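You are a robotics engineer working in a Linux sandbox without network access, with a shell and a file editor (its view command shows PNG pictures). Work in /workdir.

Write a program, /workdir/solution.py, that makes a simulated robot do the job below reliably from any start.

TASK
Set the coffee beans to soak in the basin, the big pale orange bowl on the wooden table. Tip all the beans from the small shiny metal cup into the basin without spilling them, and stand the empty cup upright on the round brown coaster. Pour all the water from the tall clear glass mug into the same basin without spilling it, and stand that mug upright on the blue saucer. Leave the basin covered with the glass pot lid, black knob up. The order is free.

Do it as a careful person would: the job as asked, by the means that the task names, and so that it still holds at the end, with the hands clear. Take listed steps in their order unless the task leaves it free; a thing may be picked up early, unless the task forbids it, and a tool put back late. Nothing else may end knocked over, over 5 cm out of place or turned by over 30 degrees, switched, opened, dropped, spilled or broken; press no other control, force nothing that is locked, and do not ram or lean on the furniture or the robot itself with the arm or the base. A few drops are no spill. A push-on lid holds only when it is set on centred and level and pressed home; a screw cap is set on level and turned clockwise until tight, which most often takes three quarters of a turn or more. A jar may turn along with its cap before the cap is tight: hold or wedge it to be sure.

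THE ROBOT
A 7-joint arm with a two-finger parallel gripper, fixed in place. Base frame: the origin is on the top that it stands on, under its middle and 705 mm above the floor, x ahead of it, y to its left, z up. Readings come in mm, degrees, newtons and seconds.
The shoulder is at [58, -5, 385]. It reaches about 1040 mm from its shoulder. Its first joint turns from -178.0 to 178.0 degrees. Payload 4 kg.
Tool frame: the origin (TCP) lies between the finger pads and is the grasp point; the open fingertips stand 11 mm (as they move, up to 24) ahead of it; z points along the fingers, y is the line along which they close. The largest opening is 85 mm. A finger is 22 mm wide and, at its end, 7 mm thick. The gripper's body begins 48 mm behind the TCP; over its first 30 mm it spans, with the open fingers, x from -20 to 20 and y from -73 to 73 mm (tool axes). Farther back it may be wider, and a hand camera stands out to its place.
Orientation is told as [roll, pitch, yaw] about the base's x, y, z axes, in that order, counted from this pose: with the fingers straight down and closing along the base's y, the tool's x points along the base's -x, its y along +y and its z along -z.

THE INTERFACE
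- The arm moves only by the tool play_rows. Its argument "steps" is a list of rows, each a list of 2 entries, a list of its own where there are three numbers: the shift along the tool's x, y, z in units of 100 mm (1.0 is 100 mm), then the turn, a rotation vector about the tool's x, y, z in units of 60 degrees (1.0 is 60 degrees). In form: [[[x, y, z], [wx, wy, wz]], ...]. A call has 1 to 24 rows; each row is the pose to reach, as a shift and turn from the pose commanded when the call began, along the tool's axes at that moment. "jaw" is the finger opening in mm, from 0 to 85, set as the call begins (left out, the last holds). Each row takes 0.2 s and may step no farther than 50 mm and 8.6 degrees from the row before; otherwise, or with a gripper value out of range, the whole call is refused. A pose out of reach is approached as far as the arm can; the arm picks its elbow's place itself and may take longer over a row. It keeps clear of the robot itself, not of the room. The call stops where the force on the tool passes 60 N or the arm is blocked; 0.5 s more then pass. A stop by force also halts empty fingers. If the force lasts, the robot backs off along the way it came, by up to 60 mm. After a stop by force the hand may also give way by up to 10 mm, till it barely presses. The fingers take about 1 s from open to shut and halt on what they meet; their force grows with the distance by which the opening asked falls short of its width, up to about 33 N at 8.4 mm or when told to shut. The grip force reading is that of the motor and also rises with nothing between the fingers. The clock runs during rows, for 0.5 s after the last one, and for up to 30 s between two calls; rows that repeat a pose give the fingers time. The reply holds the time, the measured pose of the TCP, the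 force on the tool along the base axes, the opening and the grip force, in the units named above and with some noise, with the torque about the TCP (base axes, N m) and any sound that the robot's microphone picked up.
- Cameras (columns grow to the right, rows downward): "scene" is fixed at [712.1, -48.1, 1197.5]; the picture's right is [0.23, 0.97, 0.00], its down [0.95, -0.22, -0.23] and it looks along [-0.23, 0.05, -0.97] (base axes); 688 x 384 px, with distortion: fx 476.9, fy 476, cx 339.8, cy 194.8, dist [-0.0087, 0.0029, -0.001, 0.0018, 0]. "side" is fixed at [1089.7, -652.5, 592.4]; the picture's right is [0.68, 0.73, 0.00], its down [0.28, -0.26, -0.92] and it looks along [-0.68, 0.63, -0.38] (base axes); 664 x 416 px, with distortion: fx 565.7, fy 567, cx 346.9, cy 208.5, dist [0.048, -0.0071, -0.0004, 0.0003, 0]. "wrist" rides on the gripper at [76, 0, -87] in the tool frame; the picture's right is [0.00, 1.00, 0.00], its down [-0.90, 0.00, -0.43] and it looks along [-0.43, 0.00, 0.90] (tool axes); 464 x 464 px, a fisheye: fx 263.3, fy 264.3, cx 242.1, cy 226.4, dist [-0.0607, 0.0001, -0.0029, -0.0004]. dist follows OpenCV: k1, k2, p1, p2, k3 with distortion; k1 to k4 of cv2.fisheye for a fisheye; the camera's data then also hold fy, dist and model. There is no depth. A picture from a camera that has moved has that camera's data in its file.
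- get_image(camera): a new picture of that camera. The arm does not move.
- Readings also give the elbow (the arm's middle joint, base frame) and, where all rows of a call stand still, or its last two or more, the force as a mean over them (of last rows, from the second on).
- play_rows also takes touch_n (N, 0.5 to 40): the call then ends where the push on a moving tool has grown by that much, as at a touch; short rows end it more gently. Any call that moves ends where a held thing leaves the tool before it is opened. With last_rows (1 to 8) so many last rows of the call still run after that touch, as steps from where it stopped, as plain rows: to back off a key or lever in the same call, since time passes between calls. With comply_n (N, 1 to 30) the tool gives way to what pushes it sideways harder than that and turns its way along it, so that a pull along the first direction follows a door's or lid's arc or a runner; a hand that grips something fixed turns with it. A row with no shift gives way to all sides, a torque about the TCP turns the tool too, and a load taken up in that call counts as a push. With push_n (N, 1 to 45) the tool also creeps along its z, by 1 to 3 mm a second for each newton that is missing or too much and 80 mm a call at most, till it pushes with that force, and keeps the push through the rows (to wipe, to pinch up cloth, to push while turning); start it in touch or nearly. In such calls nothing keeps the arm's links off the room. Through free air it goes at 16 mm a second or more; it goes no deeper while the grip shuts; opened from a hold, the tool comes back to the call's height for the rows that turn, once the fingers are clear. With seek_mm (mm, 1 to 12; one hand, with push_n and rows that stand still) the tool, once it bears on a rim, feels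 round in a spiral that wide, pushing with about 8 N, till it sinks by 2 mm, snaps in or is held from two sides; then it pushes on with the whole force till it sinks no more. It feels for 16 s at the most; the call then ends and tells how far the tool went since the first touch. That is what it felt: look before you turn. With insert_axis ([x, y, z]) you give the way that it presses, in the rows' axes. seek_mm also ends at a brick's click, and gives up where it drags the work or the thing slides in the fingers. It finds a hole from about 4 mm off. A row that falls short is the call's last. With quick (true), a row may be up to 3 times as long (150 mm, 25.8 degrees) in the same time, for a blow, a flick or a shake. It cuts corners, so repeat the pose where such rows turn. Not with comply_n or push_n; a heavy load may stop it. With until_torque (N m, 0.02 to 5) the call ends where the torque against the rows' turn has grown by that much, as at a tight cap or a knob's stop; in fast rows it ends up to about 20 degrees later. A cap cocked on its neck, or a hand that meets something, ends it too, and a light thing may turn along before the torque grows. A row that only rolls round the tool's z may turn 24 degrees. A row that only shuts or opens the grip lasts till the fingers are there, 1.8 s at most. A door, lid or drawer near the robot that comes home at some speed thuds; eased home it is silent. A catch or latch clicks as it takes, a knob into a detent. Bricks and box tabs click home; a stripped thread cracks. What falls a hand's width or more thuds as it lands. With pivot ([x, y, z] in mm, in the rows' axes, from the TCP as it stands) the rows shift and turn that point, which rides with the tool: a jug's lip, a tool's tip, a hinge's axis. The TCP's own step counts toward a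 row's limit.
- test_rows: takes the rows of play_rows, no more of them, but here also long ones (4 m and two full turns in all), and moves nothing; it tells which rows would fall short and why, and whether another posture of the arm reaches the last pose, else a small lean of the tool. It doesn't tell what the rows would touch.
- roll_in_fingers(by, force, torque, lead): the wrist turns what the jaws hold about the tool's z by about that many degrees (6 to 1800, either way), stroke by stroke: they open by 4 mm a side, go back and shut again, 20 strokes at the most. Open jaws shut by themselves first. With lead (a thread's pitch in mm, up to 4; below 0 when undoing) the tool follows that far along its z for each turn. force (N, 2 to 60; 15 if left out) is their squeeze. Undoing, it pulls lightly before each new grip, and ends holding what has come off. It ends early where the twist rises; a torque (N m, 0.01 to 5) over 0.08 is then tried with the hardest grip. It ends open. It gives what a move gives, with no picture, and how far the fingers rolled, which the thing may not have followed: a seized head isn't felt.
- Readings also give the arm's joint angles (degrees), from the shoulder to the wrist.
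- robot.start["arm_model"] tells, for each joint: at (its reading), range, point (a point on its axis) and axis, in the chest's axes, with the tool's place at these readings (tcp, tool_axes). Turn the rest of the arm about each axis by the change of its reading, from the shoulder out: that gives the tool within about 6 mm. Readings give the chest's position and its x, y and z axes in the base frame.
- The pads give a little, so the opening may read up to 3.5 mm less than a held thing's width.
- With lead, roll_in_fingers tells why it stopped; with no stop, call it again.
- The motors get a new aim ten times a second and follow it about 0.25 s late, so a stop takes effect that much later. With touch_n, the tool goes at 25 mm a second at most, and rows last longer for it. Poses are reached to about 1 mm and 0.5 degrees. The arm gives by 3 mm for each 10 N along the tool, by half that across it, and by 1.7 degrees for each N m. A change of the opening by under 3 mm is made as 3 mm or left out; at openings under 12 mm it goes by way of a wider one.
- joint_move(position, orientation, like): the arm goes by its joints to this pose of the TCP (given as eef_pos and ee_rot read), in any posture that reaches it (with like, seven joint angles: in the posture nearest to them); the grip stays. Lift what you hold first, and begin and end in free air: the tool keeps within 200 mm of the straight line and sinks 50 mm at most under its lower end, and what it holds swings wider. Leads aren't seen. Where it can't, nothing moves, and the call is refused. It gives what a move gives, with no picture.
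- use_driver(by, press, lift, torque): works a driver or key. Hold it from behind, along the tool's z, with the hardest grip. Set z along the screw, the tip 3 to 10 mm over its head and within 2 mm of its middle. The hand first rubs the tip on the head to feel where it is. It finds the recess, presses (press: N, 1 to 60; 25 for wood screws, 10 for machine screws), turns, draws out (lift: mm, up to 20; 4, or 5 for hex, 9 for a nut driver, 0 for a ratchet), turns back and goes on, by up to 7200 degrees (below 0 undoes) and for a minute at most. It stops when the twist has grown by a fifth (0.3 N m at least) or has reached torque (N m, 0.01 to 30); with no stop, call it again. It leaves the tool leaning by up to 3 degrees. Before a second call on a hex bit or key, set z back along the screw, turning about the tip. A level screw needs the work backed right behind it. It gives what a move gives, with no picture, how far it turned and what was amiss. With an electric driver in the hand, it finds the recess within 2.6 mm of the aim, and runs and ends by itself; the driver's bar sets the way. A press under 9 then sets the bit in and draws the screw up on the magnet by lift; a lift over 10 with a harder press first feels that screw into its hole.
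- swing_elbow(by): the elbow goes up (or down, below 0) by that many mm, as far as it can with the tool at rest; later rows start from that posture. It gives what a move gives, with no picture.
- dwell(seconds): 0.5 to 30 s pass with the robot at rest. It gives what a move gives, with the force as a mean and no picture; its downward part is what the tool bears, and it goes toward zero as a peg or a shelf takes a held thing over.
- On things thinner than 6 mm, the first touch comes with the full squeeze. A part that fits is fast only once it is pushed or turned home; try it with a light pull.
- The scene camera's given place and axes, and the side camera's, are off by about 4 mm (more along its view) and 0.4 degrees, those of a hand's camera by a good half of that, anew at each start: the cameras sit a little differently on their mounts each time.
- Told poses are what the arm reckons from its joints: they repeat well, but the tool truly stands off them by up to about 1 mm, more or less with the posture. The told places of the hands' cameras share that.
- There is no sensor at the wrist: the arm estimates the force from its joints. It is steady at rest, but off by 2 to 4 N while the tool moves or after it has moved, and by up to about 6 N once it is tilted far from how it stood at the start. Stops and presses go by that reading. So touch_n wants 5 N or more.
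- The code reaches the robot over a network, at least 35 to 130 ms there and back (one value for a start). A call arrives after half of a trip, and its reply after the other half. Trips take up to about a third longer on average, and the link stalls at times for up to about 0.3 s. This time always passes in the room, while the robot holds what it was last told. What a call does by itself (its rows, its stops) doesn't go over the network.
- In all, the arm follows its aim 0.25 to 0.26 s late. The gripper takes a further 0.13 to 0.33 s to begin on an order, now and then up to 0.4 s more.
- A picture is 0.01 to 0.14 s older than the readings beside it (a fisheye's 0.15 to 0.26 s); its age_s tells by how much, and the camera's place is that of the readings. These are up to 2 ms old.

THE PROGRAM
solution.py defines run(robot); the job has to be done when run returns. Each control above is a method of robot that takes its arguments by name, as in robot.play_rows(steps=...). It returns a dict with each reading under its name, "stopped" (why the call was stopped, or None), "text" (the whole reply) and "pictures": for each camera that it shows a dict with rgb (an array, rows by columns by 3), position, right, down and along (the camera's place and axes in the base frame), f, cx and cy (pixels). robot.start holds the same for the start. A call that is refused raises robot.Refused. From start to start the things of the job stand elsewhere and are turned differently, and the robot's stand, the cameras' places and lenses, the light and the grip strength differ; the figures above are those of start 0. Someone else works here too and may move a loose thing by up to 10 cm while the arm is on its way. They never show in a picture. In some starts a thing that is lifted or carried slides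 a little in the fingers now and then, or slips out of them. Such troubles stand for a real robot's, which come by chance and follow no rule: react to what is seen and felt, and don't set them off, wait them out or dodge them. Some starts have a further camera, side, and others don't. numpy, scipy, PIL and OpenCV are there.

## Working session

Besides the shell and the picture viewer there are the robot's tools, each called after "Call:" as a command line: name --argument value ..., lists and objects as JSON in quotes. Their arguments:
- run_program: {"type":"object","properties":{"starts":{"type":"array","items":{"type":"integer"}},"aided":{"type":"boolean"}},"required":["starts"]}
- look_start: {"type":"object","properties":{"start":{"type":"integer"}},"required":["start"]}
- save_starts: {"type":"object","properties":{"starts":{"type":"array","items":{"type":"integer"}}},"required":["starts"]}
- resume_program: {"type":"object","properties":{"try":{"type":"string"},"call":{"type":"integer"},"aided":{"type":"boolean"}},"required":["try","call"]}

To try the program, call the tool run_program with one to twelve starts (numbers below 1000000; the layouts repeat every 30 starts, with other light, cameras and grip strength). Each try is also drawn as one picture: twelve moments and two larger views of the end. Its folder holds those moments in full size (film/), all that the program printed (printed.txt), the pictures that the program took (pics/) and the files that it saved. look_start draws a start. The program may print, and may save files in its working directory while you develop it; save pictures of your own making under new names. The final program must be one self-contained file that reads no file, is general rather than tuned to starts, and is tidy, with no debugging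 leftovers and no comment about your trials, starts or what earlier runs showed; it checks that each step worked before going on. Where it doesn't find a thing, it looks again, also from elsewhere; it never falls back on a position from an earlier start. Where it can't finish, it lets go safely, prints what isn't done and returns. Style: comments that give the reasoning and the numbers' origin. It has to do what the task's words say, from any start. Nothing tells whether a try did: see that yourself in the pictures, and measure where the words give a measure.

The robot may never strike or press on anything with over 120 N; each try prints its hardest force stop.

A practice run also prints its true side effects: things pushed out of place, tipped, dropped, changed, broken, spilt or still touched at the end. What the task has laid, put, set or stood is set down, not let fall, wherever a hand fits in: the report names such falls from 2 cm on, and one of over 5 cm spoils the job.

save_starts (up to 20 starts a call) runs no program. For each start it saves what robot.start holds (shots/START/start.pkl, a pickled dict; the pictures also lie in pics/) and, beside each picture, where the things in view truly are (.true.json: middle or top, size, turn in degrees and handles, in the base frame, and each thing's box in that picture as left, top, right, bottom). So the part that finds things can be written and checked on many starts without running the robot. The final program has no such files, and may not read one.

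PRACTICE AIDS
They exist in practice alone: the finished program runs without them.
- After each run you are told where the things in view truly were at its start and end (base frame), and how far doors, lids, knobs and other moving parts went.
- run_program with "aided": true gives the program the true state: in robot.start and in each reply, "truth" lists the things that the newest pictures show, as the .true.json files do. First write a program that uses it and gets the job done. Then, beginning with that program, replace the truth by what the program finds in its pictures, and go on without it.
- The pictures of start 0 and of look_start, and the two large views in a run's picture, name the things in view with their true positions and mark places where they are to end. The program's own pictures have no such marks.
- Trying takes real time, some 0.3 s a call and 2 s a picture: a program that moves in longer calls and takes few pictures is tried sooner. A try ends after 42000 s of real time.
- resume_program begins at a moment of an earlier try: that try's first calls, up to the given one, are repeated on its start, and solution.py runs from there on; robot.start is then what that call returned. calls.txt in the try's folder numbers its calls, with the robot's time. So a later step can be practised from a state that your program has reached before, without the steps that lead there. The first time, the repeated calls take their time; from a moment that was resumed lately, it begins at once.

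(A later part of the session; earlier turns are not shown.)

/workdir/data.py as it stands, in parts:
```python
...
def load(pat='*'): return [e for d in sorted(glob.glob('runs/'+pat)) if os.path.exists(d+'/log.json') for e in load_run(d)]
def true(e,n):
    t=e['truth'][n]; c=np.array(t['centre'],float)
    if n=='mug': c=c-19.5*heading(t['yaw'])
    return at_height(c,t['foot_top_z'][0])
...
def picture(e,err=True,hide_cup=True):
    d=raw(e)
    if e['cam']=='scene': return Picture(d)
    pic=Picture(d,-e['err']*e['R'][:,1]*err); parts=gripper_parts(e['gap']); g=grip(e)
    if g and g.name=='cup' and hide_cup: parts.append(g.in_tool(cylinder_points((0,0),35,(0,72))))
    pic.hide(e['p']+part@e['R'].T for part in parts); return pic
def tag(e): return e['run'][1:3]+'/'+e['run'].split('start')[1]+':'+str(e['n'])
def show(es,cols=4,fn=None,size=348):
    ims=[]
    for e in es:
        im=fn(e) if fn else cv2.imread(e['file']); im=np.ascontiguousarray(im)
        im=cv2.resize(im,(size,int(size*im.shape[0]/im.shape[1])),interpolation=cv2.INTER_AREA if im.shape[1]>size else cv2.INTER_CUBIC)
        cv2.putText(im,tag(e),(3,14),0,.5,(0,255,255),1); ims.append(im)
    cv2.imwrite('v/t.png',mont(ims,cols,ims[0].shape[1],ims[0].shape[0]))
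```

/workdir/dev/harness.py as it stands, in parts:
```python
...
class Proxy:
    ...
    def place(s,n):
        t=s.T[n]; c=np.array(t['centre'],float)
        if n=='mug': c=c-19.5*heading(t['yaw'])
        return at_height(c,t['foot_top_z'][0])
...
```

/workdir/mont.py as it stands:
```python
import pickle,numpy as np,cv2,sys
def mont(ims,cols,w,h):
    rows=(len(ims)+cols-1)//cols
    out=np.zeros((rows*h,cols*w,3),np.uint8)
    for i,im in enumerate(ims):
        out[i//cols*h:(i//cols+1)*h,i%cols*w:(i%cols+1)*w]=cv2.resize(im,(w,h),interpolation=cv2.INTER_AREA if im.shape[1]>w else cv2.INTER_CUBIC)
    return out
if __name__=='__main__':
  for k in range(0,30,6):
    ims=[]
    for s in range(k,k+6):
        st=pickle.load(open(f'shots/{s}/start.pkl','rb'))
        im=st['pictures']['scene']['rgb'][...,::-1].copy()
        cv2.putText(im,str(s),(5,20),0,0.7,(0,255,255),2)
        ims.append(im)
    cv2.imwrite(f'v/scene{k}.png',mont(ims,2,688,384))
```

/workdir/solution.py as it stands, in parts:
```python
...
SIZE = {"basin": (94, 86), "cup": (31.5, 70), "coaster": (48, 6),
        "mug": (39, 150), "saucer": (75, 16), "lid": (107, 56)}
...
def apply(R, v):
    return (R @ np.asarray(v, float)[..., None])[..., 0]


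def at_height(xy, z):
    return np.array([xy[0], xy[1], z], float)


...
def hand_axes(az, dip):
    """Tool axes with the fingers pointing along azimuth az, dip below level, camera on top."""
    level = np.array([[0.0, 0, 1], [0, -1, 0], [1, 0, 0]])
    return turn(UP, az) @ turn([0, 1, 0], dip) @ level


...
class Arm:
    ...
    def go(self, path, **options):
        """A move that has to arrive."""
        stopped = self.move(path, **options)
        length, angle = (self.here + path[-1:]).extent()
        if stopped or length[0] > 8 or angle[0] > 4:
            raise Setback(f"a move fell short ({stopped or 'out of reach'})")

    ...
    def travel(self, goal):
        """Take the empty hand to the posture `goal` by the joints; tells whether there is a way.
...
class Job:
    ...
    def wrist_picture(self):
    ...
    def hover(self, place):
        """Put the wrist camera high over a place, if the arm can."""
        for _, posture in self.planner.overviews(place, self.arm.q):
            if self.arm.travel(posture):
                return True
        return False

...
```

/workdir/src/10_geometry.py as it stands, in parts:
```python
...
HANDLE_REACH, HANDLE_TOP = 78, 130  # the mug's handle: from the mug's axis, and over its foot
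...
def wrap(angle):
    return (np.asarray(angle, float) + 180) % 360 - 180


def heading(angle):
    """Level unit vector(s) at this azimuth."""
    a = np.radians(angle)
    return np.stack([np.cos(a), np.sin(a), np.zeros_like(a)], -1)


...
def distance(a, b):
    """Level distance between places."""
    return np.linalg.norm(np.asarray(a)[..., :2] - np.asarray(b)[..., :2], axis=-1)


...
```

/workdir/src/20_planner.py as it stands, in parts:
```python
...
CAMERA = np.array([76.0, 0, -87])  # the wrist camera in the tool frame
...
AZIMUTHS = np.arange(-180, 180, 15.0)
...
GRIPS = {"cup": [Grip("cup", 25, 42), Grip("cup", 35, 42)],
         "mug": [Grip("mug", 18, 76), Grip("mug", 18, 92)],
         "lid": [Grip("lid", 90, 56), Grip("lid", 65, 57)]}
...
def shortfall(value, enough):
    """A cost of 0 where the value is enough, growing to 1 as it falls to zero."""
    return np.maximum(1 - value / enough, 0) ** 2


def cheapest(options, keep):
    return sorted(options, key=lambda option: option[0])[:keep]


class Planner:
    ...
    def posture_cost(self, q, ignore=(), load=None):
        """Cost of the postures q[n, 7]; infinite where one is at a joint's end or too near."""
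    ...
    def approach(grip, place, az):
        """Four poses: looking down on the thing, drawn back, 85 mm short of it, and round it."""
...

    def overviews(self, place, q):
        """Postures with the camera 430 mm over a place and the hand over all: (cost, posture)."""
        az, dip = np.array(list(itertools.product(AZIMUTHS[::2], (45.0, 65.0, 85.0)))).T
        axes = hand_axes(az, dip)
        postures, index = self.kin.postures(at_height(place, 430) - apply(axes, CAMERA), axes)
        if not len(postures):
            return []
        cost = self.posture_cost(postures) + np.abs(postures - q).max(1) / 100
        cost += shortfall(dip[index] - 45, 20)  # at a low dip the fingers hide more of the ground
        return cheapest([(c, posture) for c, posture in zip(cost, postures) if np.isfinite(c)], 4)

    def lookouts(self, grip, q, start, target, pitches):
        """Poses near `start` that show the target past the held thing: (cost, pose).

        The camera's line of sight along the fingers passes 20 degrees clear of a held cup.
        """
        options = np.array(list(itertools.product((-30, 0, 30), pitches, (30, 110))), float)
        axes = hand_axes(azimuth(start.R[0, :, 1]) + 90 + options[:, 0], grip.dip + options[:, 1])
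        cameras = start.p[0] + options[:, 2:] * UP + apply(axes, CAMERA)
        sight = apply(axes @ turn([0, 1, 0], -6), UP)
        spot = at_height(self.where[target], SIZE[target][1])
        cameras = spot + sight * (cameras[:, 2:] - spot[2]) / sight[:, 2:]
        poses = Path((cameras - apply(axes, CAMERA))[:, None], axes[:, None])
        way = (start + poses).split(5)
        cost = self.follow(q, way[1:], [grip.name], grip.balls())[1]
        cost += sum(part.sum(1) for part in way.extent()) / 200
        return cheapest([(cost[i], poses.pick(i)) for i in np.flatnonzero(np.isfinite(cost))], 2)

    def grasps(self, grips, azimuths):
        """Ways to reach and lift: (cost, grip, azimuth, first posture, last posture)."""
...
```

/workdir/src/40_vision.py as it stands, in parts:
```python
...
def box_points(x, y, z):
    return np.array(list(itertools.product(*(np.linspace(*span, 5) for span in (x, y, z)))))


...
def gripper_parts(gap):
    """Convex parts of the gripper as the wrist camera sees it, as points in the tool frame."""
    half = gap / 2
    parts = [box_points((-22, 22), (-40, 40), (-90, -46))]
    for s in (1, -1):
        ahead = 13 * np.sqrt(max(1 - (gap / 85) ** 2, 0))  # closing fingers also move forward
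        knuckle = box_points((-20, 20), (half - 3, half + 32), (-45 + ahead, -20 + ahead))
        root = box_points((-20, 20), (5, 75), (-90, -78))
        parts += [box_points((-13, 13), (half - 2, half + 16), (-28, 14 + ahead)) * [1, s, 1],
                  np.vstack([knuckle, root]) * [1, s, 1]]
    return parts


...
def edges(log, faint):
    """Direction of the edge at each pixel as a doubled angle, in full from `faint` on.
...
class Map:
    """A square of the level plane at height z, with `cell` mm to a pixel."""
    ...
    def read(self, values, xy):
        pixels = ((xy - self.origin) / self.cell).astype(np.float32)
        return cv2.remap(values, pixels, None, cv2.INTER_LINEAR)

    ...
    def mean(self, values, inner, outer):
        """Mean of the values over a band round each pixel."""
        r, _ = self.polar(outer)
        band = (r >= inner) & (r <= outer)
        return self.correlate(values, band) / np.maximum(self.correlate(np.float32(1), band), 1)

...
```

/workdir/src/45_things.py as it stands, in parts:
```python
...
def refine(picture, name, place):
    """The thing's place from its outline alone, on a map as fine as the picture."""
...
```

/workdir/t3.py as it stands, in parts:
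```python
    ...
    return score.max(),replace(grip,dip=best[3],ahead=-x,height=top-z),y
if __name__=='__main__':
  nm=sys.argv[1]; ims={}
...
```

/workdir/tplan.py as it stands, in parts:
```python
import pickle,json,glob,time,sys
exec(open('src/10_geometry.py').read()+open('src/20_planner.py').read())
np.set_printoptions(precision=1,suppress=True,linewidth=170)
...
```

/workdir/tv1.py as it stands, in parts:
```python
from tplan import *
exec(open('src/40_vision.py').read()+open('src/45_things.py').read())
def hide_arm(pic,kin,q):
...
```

View /workdir/v/t.png

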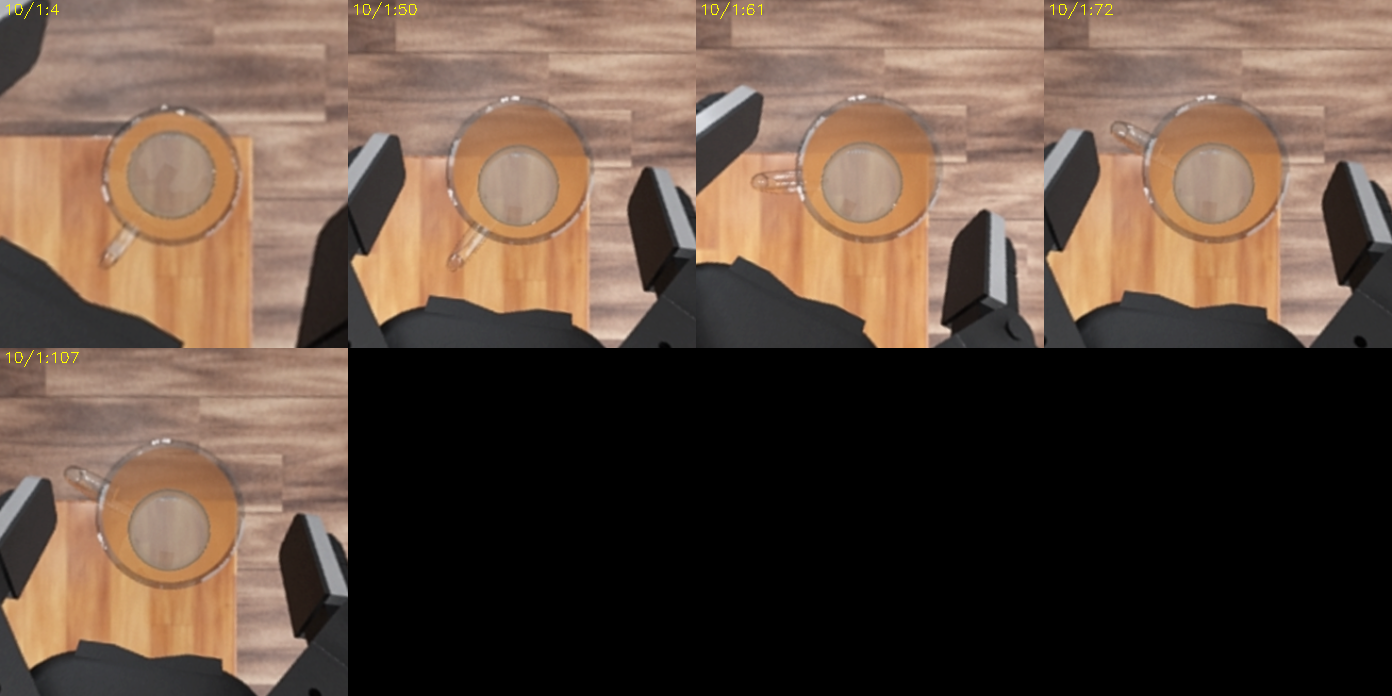

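```bash
cd /workdir; cat > t5.py <<'E'
from data import *
D=load()
def hd(picture, place):
    m = Map(picture, place, 115, place[2] + HANDLE_TOP - 7, 0.8)
    angles = np.arange(-180, 180, 2.0)
    fields = edges(m.log,0.01)
    def along(offset,first=49,last=72):
        xy = (place + np.arange(first,last)[:, None, None] * heading(angles)
              + offset * heading(angles + 90))[..., :2]
        c, s = (m.read(field * m.clear, xy).mean(0) for field in fields)
        return -c * np.cos(np.radians(2 * angles)) - s * np.sin(np.radians(2 * angles))
    sides=np.minimum(along(4.5), along(-4.5))
    beside=(along(13) + along(-13)) / 2
    beyond=(along(4.5,84,105)+along(-4.5,84,105))/2
    tip=0
    for a in np.arange(-60,61,15.):
        best=-1
        for r in (70,72,74):
            xy=(place+r*heading(angles)+4.5*heading(angles+a))[None,:,:2]
            c,s=(m.read(field * m.clear, xy)[0] for field in fields)
            best=np.maximum(best,c*np.cos(np.radians(2*(angles+a)))+s*np.sin(np.radians(2*(angles+a))))
        tip=tip+best/9
    return angles,[sides-beside,sides-np.maximum(beside,beyond),sides-(beside+beyond)/2+tip/2,sides-np.maximum(beside,beyond)+tip/2,np.minimum(sides,tip)-np.maximum(np.maximum(beside,beyond),0)/2, tip]
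if __name__=='__main__':
 for e in D:
    if e['cam']=='wrist' and e['who'][1] in('grasp','inspect') and 'cup' in e['emptied'] and 'mug' not in e['emptied'] or e['who'][1]=='inspect' and distance(e['pos'],true(e,'mug'))<60:
        pic=picture(e); tr=true(e,'mug'); pl=refine(pic,'mug',tr); a,scs=hd(pic,pl); ok=np.abs(wrap(a-e['truth']['mug']['yaw']))
        print(tag(e),e['who'][1],(pl-tr)[:2],'y',(e['R'][:2,1]*10).round(),'age',e['lens'].get('age_s'),' | '.join('%.2f %.2f'%(s[ok<6].max(),s[ok>15].max()) for s in scs))
E
OMP_NUM_THREADS=1 python3 t5.py; grep -h "locate \(cup\|lid\) grasp" runs/010*/printed.txt; sed -n 1,30p runs/010_start49/calls.txt | cut -c1-200
```

```text
10/1:4 inspect [-1.3  2.5] y [-9. -5.] age 0.218 0.00 0.38 | 0.00 0.17 | 0.00 0.34 | 0.00 0.32 | 0.00 0.08 | 0.00 0.53
10/1:50 grasp [-1.3  2. ] y [-10.  -1.] age 0.237 0.00 0.28 | 0.00 0.21 | 0.00 0.47 | 0.00 0.45 | 0.00 0.21 | 0.00 0.68
10/1:61 grasp [-2.2  0.6] y [-9. -5.] age 0.222 0.40 0.51 | 0.40 0.23 | 0.81 0.50 | 0.70 0.45 | 0.49 0.12 | 0.60 0.68
10/1:72 grasp [-1.8  1.3] y [-10.  -1.] age 0.244 0.26 0.27 | 0.26 0.23 | 0.46 0.47 | 0.37 0.37 | 0.06 0.24 | 0.23 0.62
10/1:80 inspect [-1.4  1.1] y [-9. -5.] age 0.246 0.42 0.23 | 0.40 0.13 | 0.69 0.43 | 0.69 0.37 | 0.45 0.07 | 0.57 0.51
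10/1:83 grasp [-2.3  0.5] y [-10.  -1.] age 0.248 0.33 0.20 | 0.33 0.20 | 0.44 0.45 | 0.41 0.42 | 0.05 0.34 | 0.16 0.70
10/1:92 inspect [-2.   1.1] y [-9. -5.] age 0.216 0.35 0.25 | 0.33 0.13 | 0.59 0.40 | 0.58 0.33 | 0.42 0.08 | 0.54 0.50
10/1:95 grasp [-2.2 -0. ] y [-10.  -1.] age 0.225 0.32 0.21 | 0.32 0.21 | 0.46 0.46 | 0.41 0.38 | 0.05 0.20 | 0.20 0.64
10/1:104 inspect [-1.3  1.1] y [-9. -5.] age 0.242 0.40 0.23 | 0.35 0.13 | 0.57 0.34 | 0.56 0.34 | 0.31 0.10 | 0.41 0.48
10/1:107 grasp [-2.6 -0.7] y [-10.  -1.] age 0.217 0.28 0.34 | 0.23 0.34 | 0.35 0.44 | 0.32 0.38 | 0.05 0.30 | 0.19 0.67
10/1:116 inspect [-1.5  0.8] y [-9. -5.] age 0.232 0.36 0.19 | 0.26 0.11 | 0.56 0.35 | 0.54 0.30 | 0.38 0.10 | 0.56 0.44
10/1:119 grasp [-1.8  0.5] y [-10.  -1.] age 0.22 0.32 0.25 | 0.32 0.25 | 0.55 0.37 | 0.52 0.33 | 0.27 0.23 | 0.41 0.63
10/14:3 inspect [ 1.4 -1.1] y [ 5. -9.] age 0.184 0.55 0.40 | 0.55 0.40 | 0.97 0.68 | 0.93 0.62 | 0.57 0.33 | 0.76 0.73
10/14:46 grasp [-1.3 -4. ] y [-10.   1.] age 0.199 0.50 0.13 | 0.28 0.05 | 0.81 0.14 | 0.70 0.10 | 0.38 0.00 | 0.84 0.36
10/14:58 grasp [0.9 1.4] y [  2. -10.] age 0.177 0.74 0.28 | 0.42 0.20 | 0.82 0.30 | 0.65 0.21 | 0.35 0.14 | 0.47 0.67
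10/33:6 inspect [ 0.6 -0. ] y [-9. -5.] age 0.215 0.46 0.42 | 0.24 0.27 | 0.40 0.49 | 0.29 0.34 | -0.02 0.18 | 0.30 0.59
10/33:49 grasp [2.9 1.4] y [-5. -8.] age 0.237 0.44 0.43 | 0.41 0.43 | 0.53 0.62 | 0.51 0.44 | 0.13 0.19 | 0.41 0.63
10/38:8 inspect [-2.2  5.1] y [ 5. -9.] age 0.197 0.85 0.45 | 0.81 0.31 | 0.97 0.50 | 0.95 0.43 | 0.31 0.19 | 0.31 0.59
10/38:51 grasp [-2.3 -1.3] y [-8. -6.] age 0.221 0.45 0.45 | 0.45 0.45 | 0.46 0.52 | 0.45 0.45 | 0.00 0.18 | 0.00 0.44
10/49:3 inspect [ 2.4 -1.1] y [-5.  9.] age 0.244 0.81 0.31 | 0.51 0.24 | 0.87 0.47 | 0.72 0.45 | 0.34 0.25 | 0.55 0.70
10/49:46 grasp [1.  2.7] y [-5. -9.] age 0.23 0.99 0.62 | 0.88 0.61 | 1.19 0.63 | 1.16 0.62 | 0.48 0.02 | 0.56 0.60
10/49:54 inspect [1.8 1.1] y [  0. -10.] age 0.255 0.77 0.26 | 0.58 0.26 | 0.92 0.60 | 0.83 0.39 | 0.30 0.15 | 0.50 0.80
10/49:56 grasp [1.4 3.5] y [ -3. -10.] age 0.24 0.99 0.32 | 0.92 0.32 | 1.13 0.47 | 1.13 0.35 | 0.42 0.00 | 0.49 0.66
10/60:15 inspect [ 4.  -0.5] y [ 0. 10.] age 0.201 0.80 0.42 | 0.61 0.29 | 0.99 0.49 | 0.92 0.38 | 0.60 0.14 | 0.76 0.54
10/60:56 grasp [1.7 0.5] y [-5.  9.] age 0.214 0.67 0.17 | 0.57 0.17 | 0.66 0.54 | 0.61 0.43 | 0.17 0.17 | 0.22 0.64
  locate cup grasp score 0.98 ok True err [1.1 1.1] lateral -1.3
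  locate lid grasp score 0.87 ok True err [1.7 1.2] lateral 1.7
  locate lid grasp score 0.82 ok True err [-2.  -0.1] lateral 0.9
  locate cup grasp score 0.97 ok True err [-1.9 -4.2] lateral 0.7
  locate lid grasp score 0.90 ok True err [-0.5  2.3] lateral -1.1
  locate lid grasp score 0.89 ok True err [1.1 0.8] lateral 0.2
  locate cup grasp score 0.97 ok True err [-0.9 -2.6] lateral 0.2
  locate lid grasp score 0.91 ok True err [-2.9  1.1] lateral -2.5
  locate cup grasp score 0.98 ok True err [-5.   2.4] lateral -3.1
  locate lid grasp score 0.90 ok True err [-3.2  2.2] lateral -1.7
  locate lid grasp score 0.77 ok True err [-2.7  3.3] lateral -0.7
  locate lid grasp score 0.91 ok True err [-1.8  3. ] lateral -0.9
  locate cup grasp score 0.98 ok True err [ 0.8 -1.1] lateral -1.2
  locate lid grasp score 0.92 ok True err [-1.1 -0.5] lateral -0.8
  locate lid grasp score 0.92 ok True err [-1.6 -0.3] lateral -0.7
  locate lid grasp score 0.92 ok True err [-0.2 -1.2] lateral -1.2
  locate lid grasp score 0.92 ok True err [-0.6 -1.2] lateral -1.3
  locate lid grasp score 0.92 ok True err [-1.5 -1.1] lateral -1.5
  locate lid grasp score 0.92 ok True err [-0.9 -0.8] lateral -1.0
  locate lid grasp score 0.92 ok True err [-1.4 -0.9] lateral -1.2
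  locate lid grasp score 0.92 ok True err [-0.7 -0.8] lateral -0.9
  locate cup grasp score 0.98 ok True err [-1.1 -1.9] lateral 2.1
  locate lid grasp score 0.90 ok True err [1.1 0.6] lateral -0.6
  locate lid grasp score 0.91 ok True err [2.  0.9] lateral -1.2
  locate lid grasp score 0.90 ok True err [1.6 0.6] lateral -1.1
  locate lid grasp score 0.90 ok True err [1.7 0.1] lateral -1.4
  locate lid grasp score 0.91 ok True err [72.4  2.5] lateral -61.5
  locate lid grasp score 0.93 ok True err [ 1.4 -0.6] lateral -1.5
  locate lid grasp score 0.93 ok True err [ 2.4 -0. ] lateral -1.7
  locate lid grasp score 0.93 ok True err [2.1 0.6] lateral -1.0
1 0.1 s get_image
2 7.7 s joint_move
3 7.7 s get_image
4 16.4 s joint_move
5 19.4 s joint_move
6 24.6 s joint_move
7 26.8 s joint_move
8 26.8 s get_image
9 28.4 s play_rows
10 28.5 s get_image
11 32.7 s play_rows
12 35.4 s play_rows
13 35.5 s get_image
14 37.2 s play_rows
15 37.3 s get_image
16 37.6 s test_rows
17 41.1 s play_rows
18 41.2 s get_image
19 41.2 s get_image
20 45.1 s play_rows
21 45.2 s get_image
22 49.5 s play_rows
23 53.9 s play_rows
24 58.2 s play_rows
25 60.3 s dwell
26 60.3 s get_image
27 65.7 s play_rows
28 65.7 s get_image
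29 65.9 s test_rows
30 69.4 s play_rows
```

```bash
cd /workdir; cat > t4.py <<'E'
from data import *
D=load()
es=[e for e in D if tag(e) in('10/1:4','10/1:50','10/33:49','10/38:51','10/60:56','10/14:58')]
def fn(e):
    pic=picture(e)
    im=cv2.resize(cv2.imread(e['file']),None,fx=2,fy=2,interpolation=cv2.INTER_CUBIC); 
    cs,_=cv2.findContours(cv2.resize(pic.clear,None,fx=2,fy=2),cv2.RETR_LIST,cv2.CHAIN_APPROX_NONE); cv2.drawContours(im,cs,-1,(0,255,0),1)
    return im[330:,:]
show(es,3,fn,size=620)
E
OMP_NUM_THREADS=1 python3 t4.py
```

```text
(no output)
```

View /workdir/v/t.png

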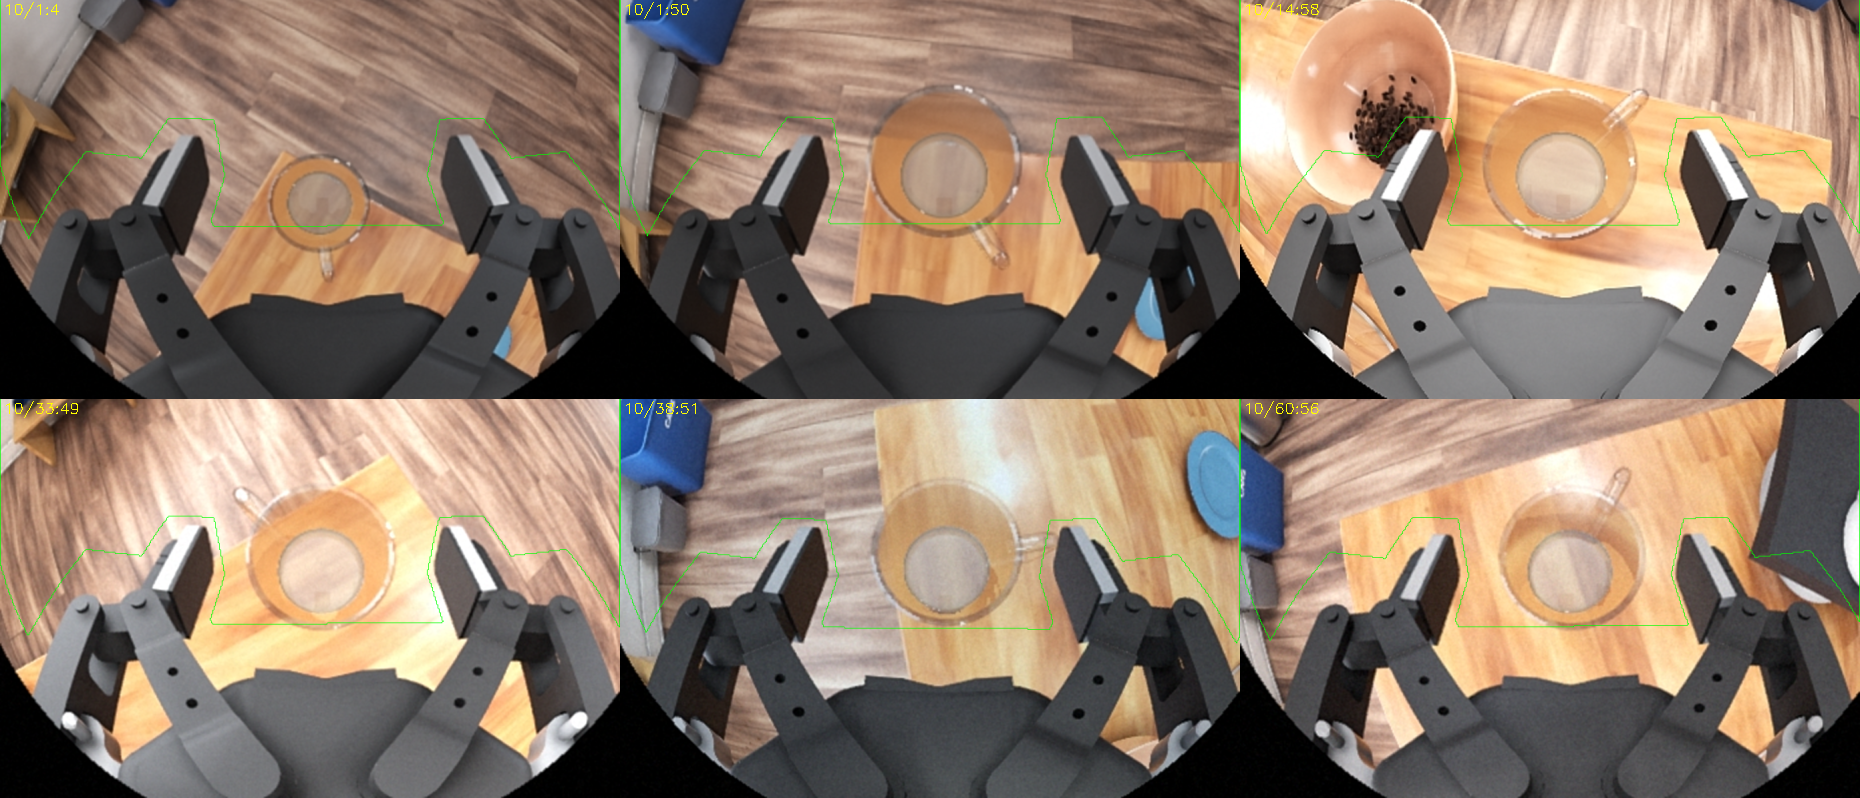

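```bash
cd /workdir; python3 - <<'E'
p='src/40_vision.py'; s=open(p).read()
old=s[s.index("    half = gap / 2\n"):s.index("    return parts\n")]
s=s.replace(old,'''    half = gap / 2
    ahead = 13 * np.sqrt(max(1 - (gap / 85) ** 2, 0))  # closing fingers also move forward
    parts = [box_points((-20, 20), (-24, 24), (-100, -69))]
    pad = box_points((-12, 12), (half - 1, half + 12), (-28 + ahead, 14 + ahead))
    knuckle = box_points((-19, 19), (half + 2, half + 28), (-52 + ahead, -37 + ahead))
    root = box_points((-19, 19), (8, 70), (-95, -84))
    for mirror in ([1, 1, 1], [1, -1, 1]):
        parts += [pad * mirror, np.vstack([knuckle, root]) * mirror]
''')
open(p,'w').write(s)
E
sed -i "s/('10\/1:4','10\/1:50','10\/33:49','10\/38:51','10\/60:56','10\/14:58')/('10\/1:4','10\/1:170','10\/33:49','10\/38:51','10\/60:68','10\/14:58','10\/49:46','10\/38:37','10\/33:93')/" t4.py; OMP_NUM_THREADS=1 python3 t4.py
```

```text
(no output)
```

View /workdir/v/t.png

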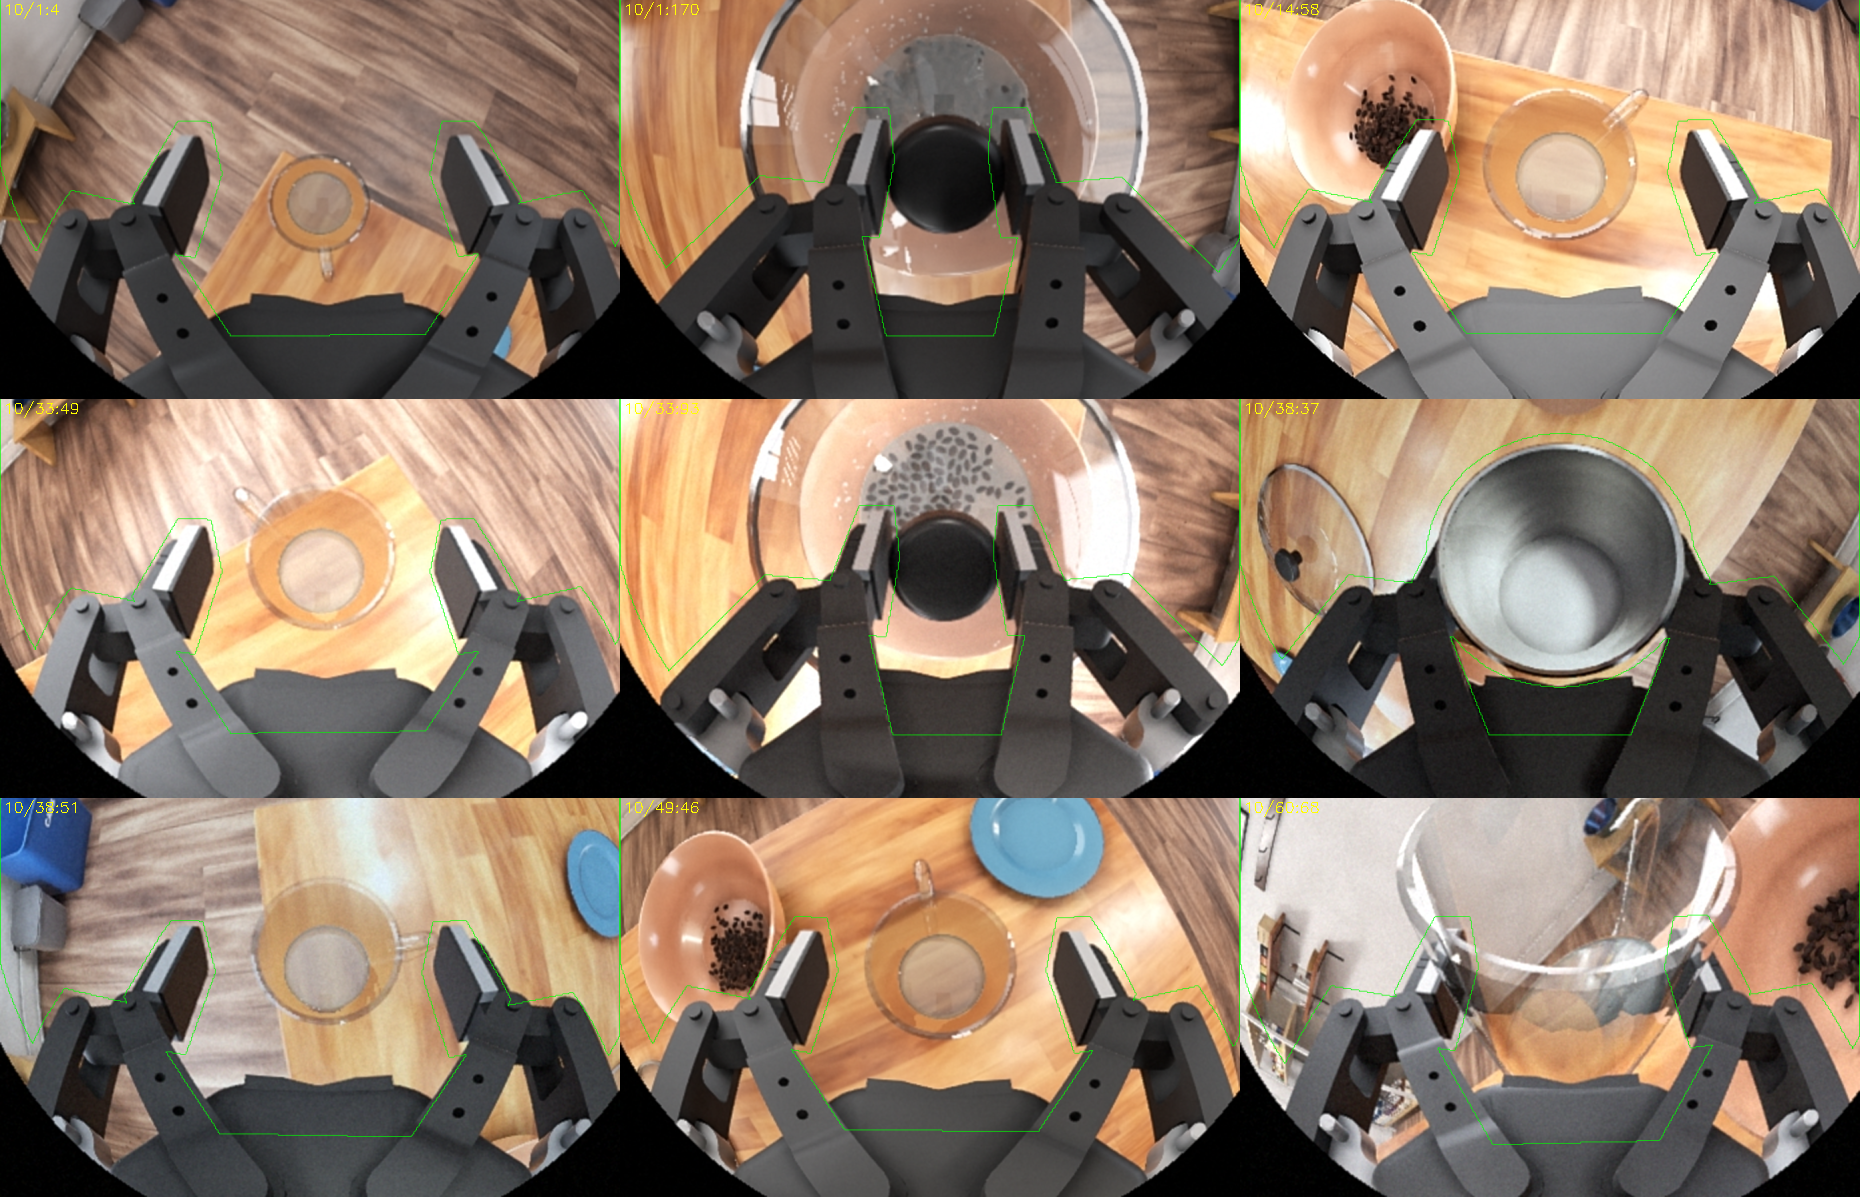

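```bash
cd /workdir; python3 - <<'E'
p='src/40_vision.py'; s=open(p).read()
s=s.replace("(-100, -69))]","(-100, -59))]").replace("(half + 2, half + 28)","(half - 1, half + 28)").replace("(8, 70), (-95, -84)","(6, 70), (-95, -84)")
open(p,'w').write(s)
p='src/20_planner.py'; s=open(p).read()
old=s[s.index("    def overviews("):s.index("    def lookouts(")]
s=s.replace(old,'''    def overviews(self, place, q):
        """Postures with the camera 430 mm over a place and the hand over all: (cost, posture).

        At a low dip the fingers hide more of the ground; at the end of its reach the arm has to
        look from short of the place.
        """
        az, dip, short = np.array(list(itertools.product(AZIMUTHS[::2], (45, 65, 85), (20, 100)))).T
        axes = hand_axes(az, dip)
        cameras = at_height(place, 430) - short[:, None] * heading(az)
        postures, index = self.kin.postures(cameras - apply(axes, CAMERA), axes)
        if not len(postures):
            return []
        cost = self.posture_cost(postures) + np.abs(postures - q).max(1) / 100
        cost += (shortfall(dip - 45, 20) / 2 + short / 40)[index]
        return cheapest([(c, posture) for c, posture in zip(cost, postures) if np.isfinite(c)], 4)

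''')
open(p,'w').write(s)
E
cat > dev/exp2.py <<'E'

def run(robot):
    global PROXY
    PROXY=P=Proxy(robot); job=Job(P); rng=np.random.default_rng(int(abs(robot.start['eef_pos'][0]*1000+robot.start['pictures']['scene']['position'][0]*77)))
    for n in SIZE:
        if n in P.T: job.where[n]=P.place(n)
    if 'mug' not in job.where: return
    def inspect(): job.wrist_picture()
    def grasp(): job.wrist_picture()
    def check_still_there(): job.wrist_picture()
    try:
        if job.hover(job.where['mug']): inspect()
        job.where['mug']=P.place('mug')
        opts=[o for o in job.planner.grasps(GRIPS['mug'][:1],AZIMUTHS) if o[0]<3]
        opts.sort(key=lambda o:np.abs(o[3]-job.arm.q).max()+rng.uniform(0,60))
        for k,o in enumerate(opts[:1]+[x for x in opts if 30<=abs(wrap(x[2]-opts[0][2]))<=60 and np.abs(x[3]-opts[0][3]).max()<100][:1]):
            if job.arm.travel(o[3]): grasp(); last=o
        if distance(job.where['mug'],P.place('mug'))<5:
            job.arm.go(job.planner.approach(last[1],P.place('mug'),last[2])[1:3]); check_still_there()
    except Setback as e: print(e)
E
cat src/*.py dev/harness.py dev/exp2.py > solution.py
```

```text
(no output)
```

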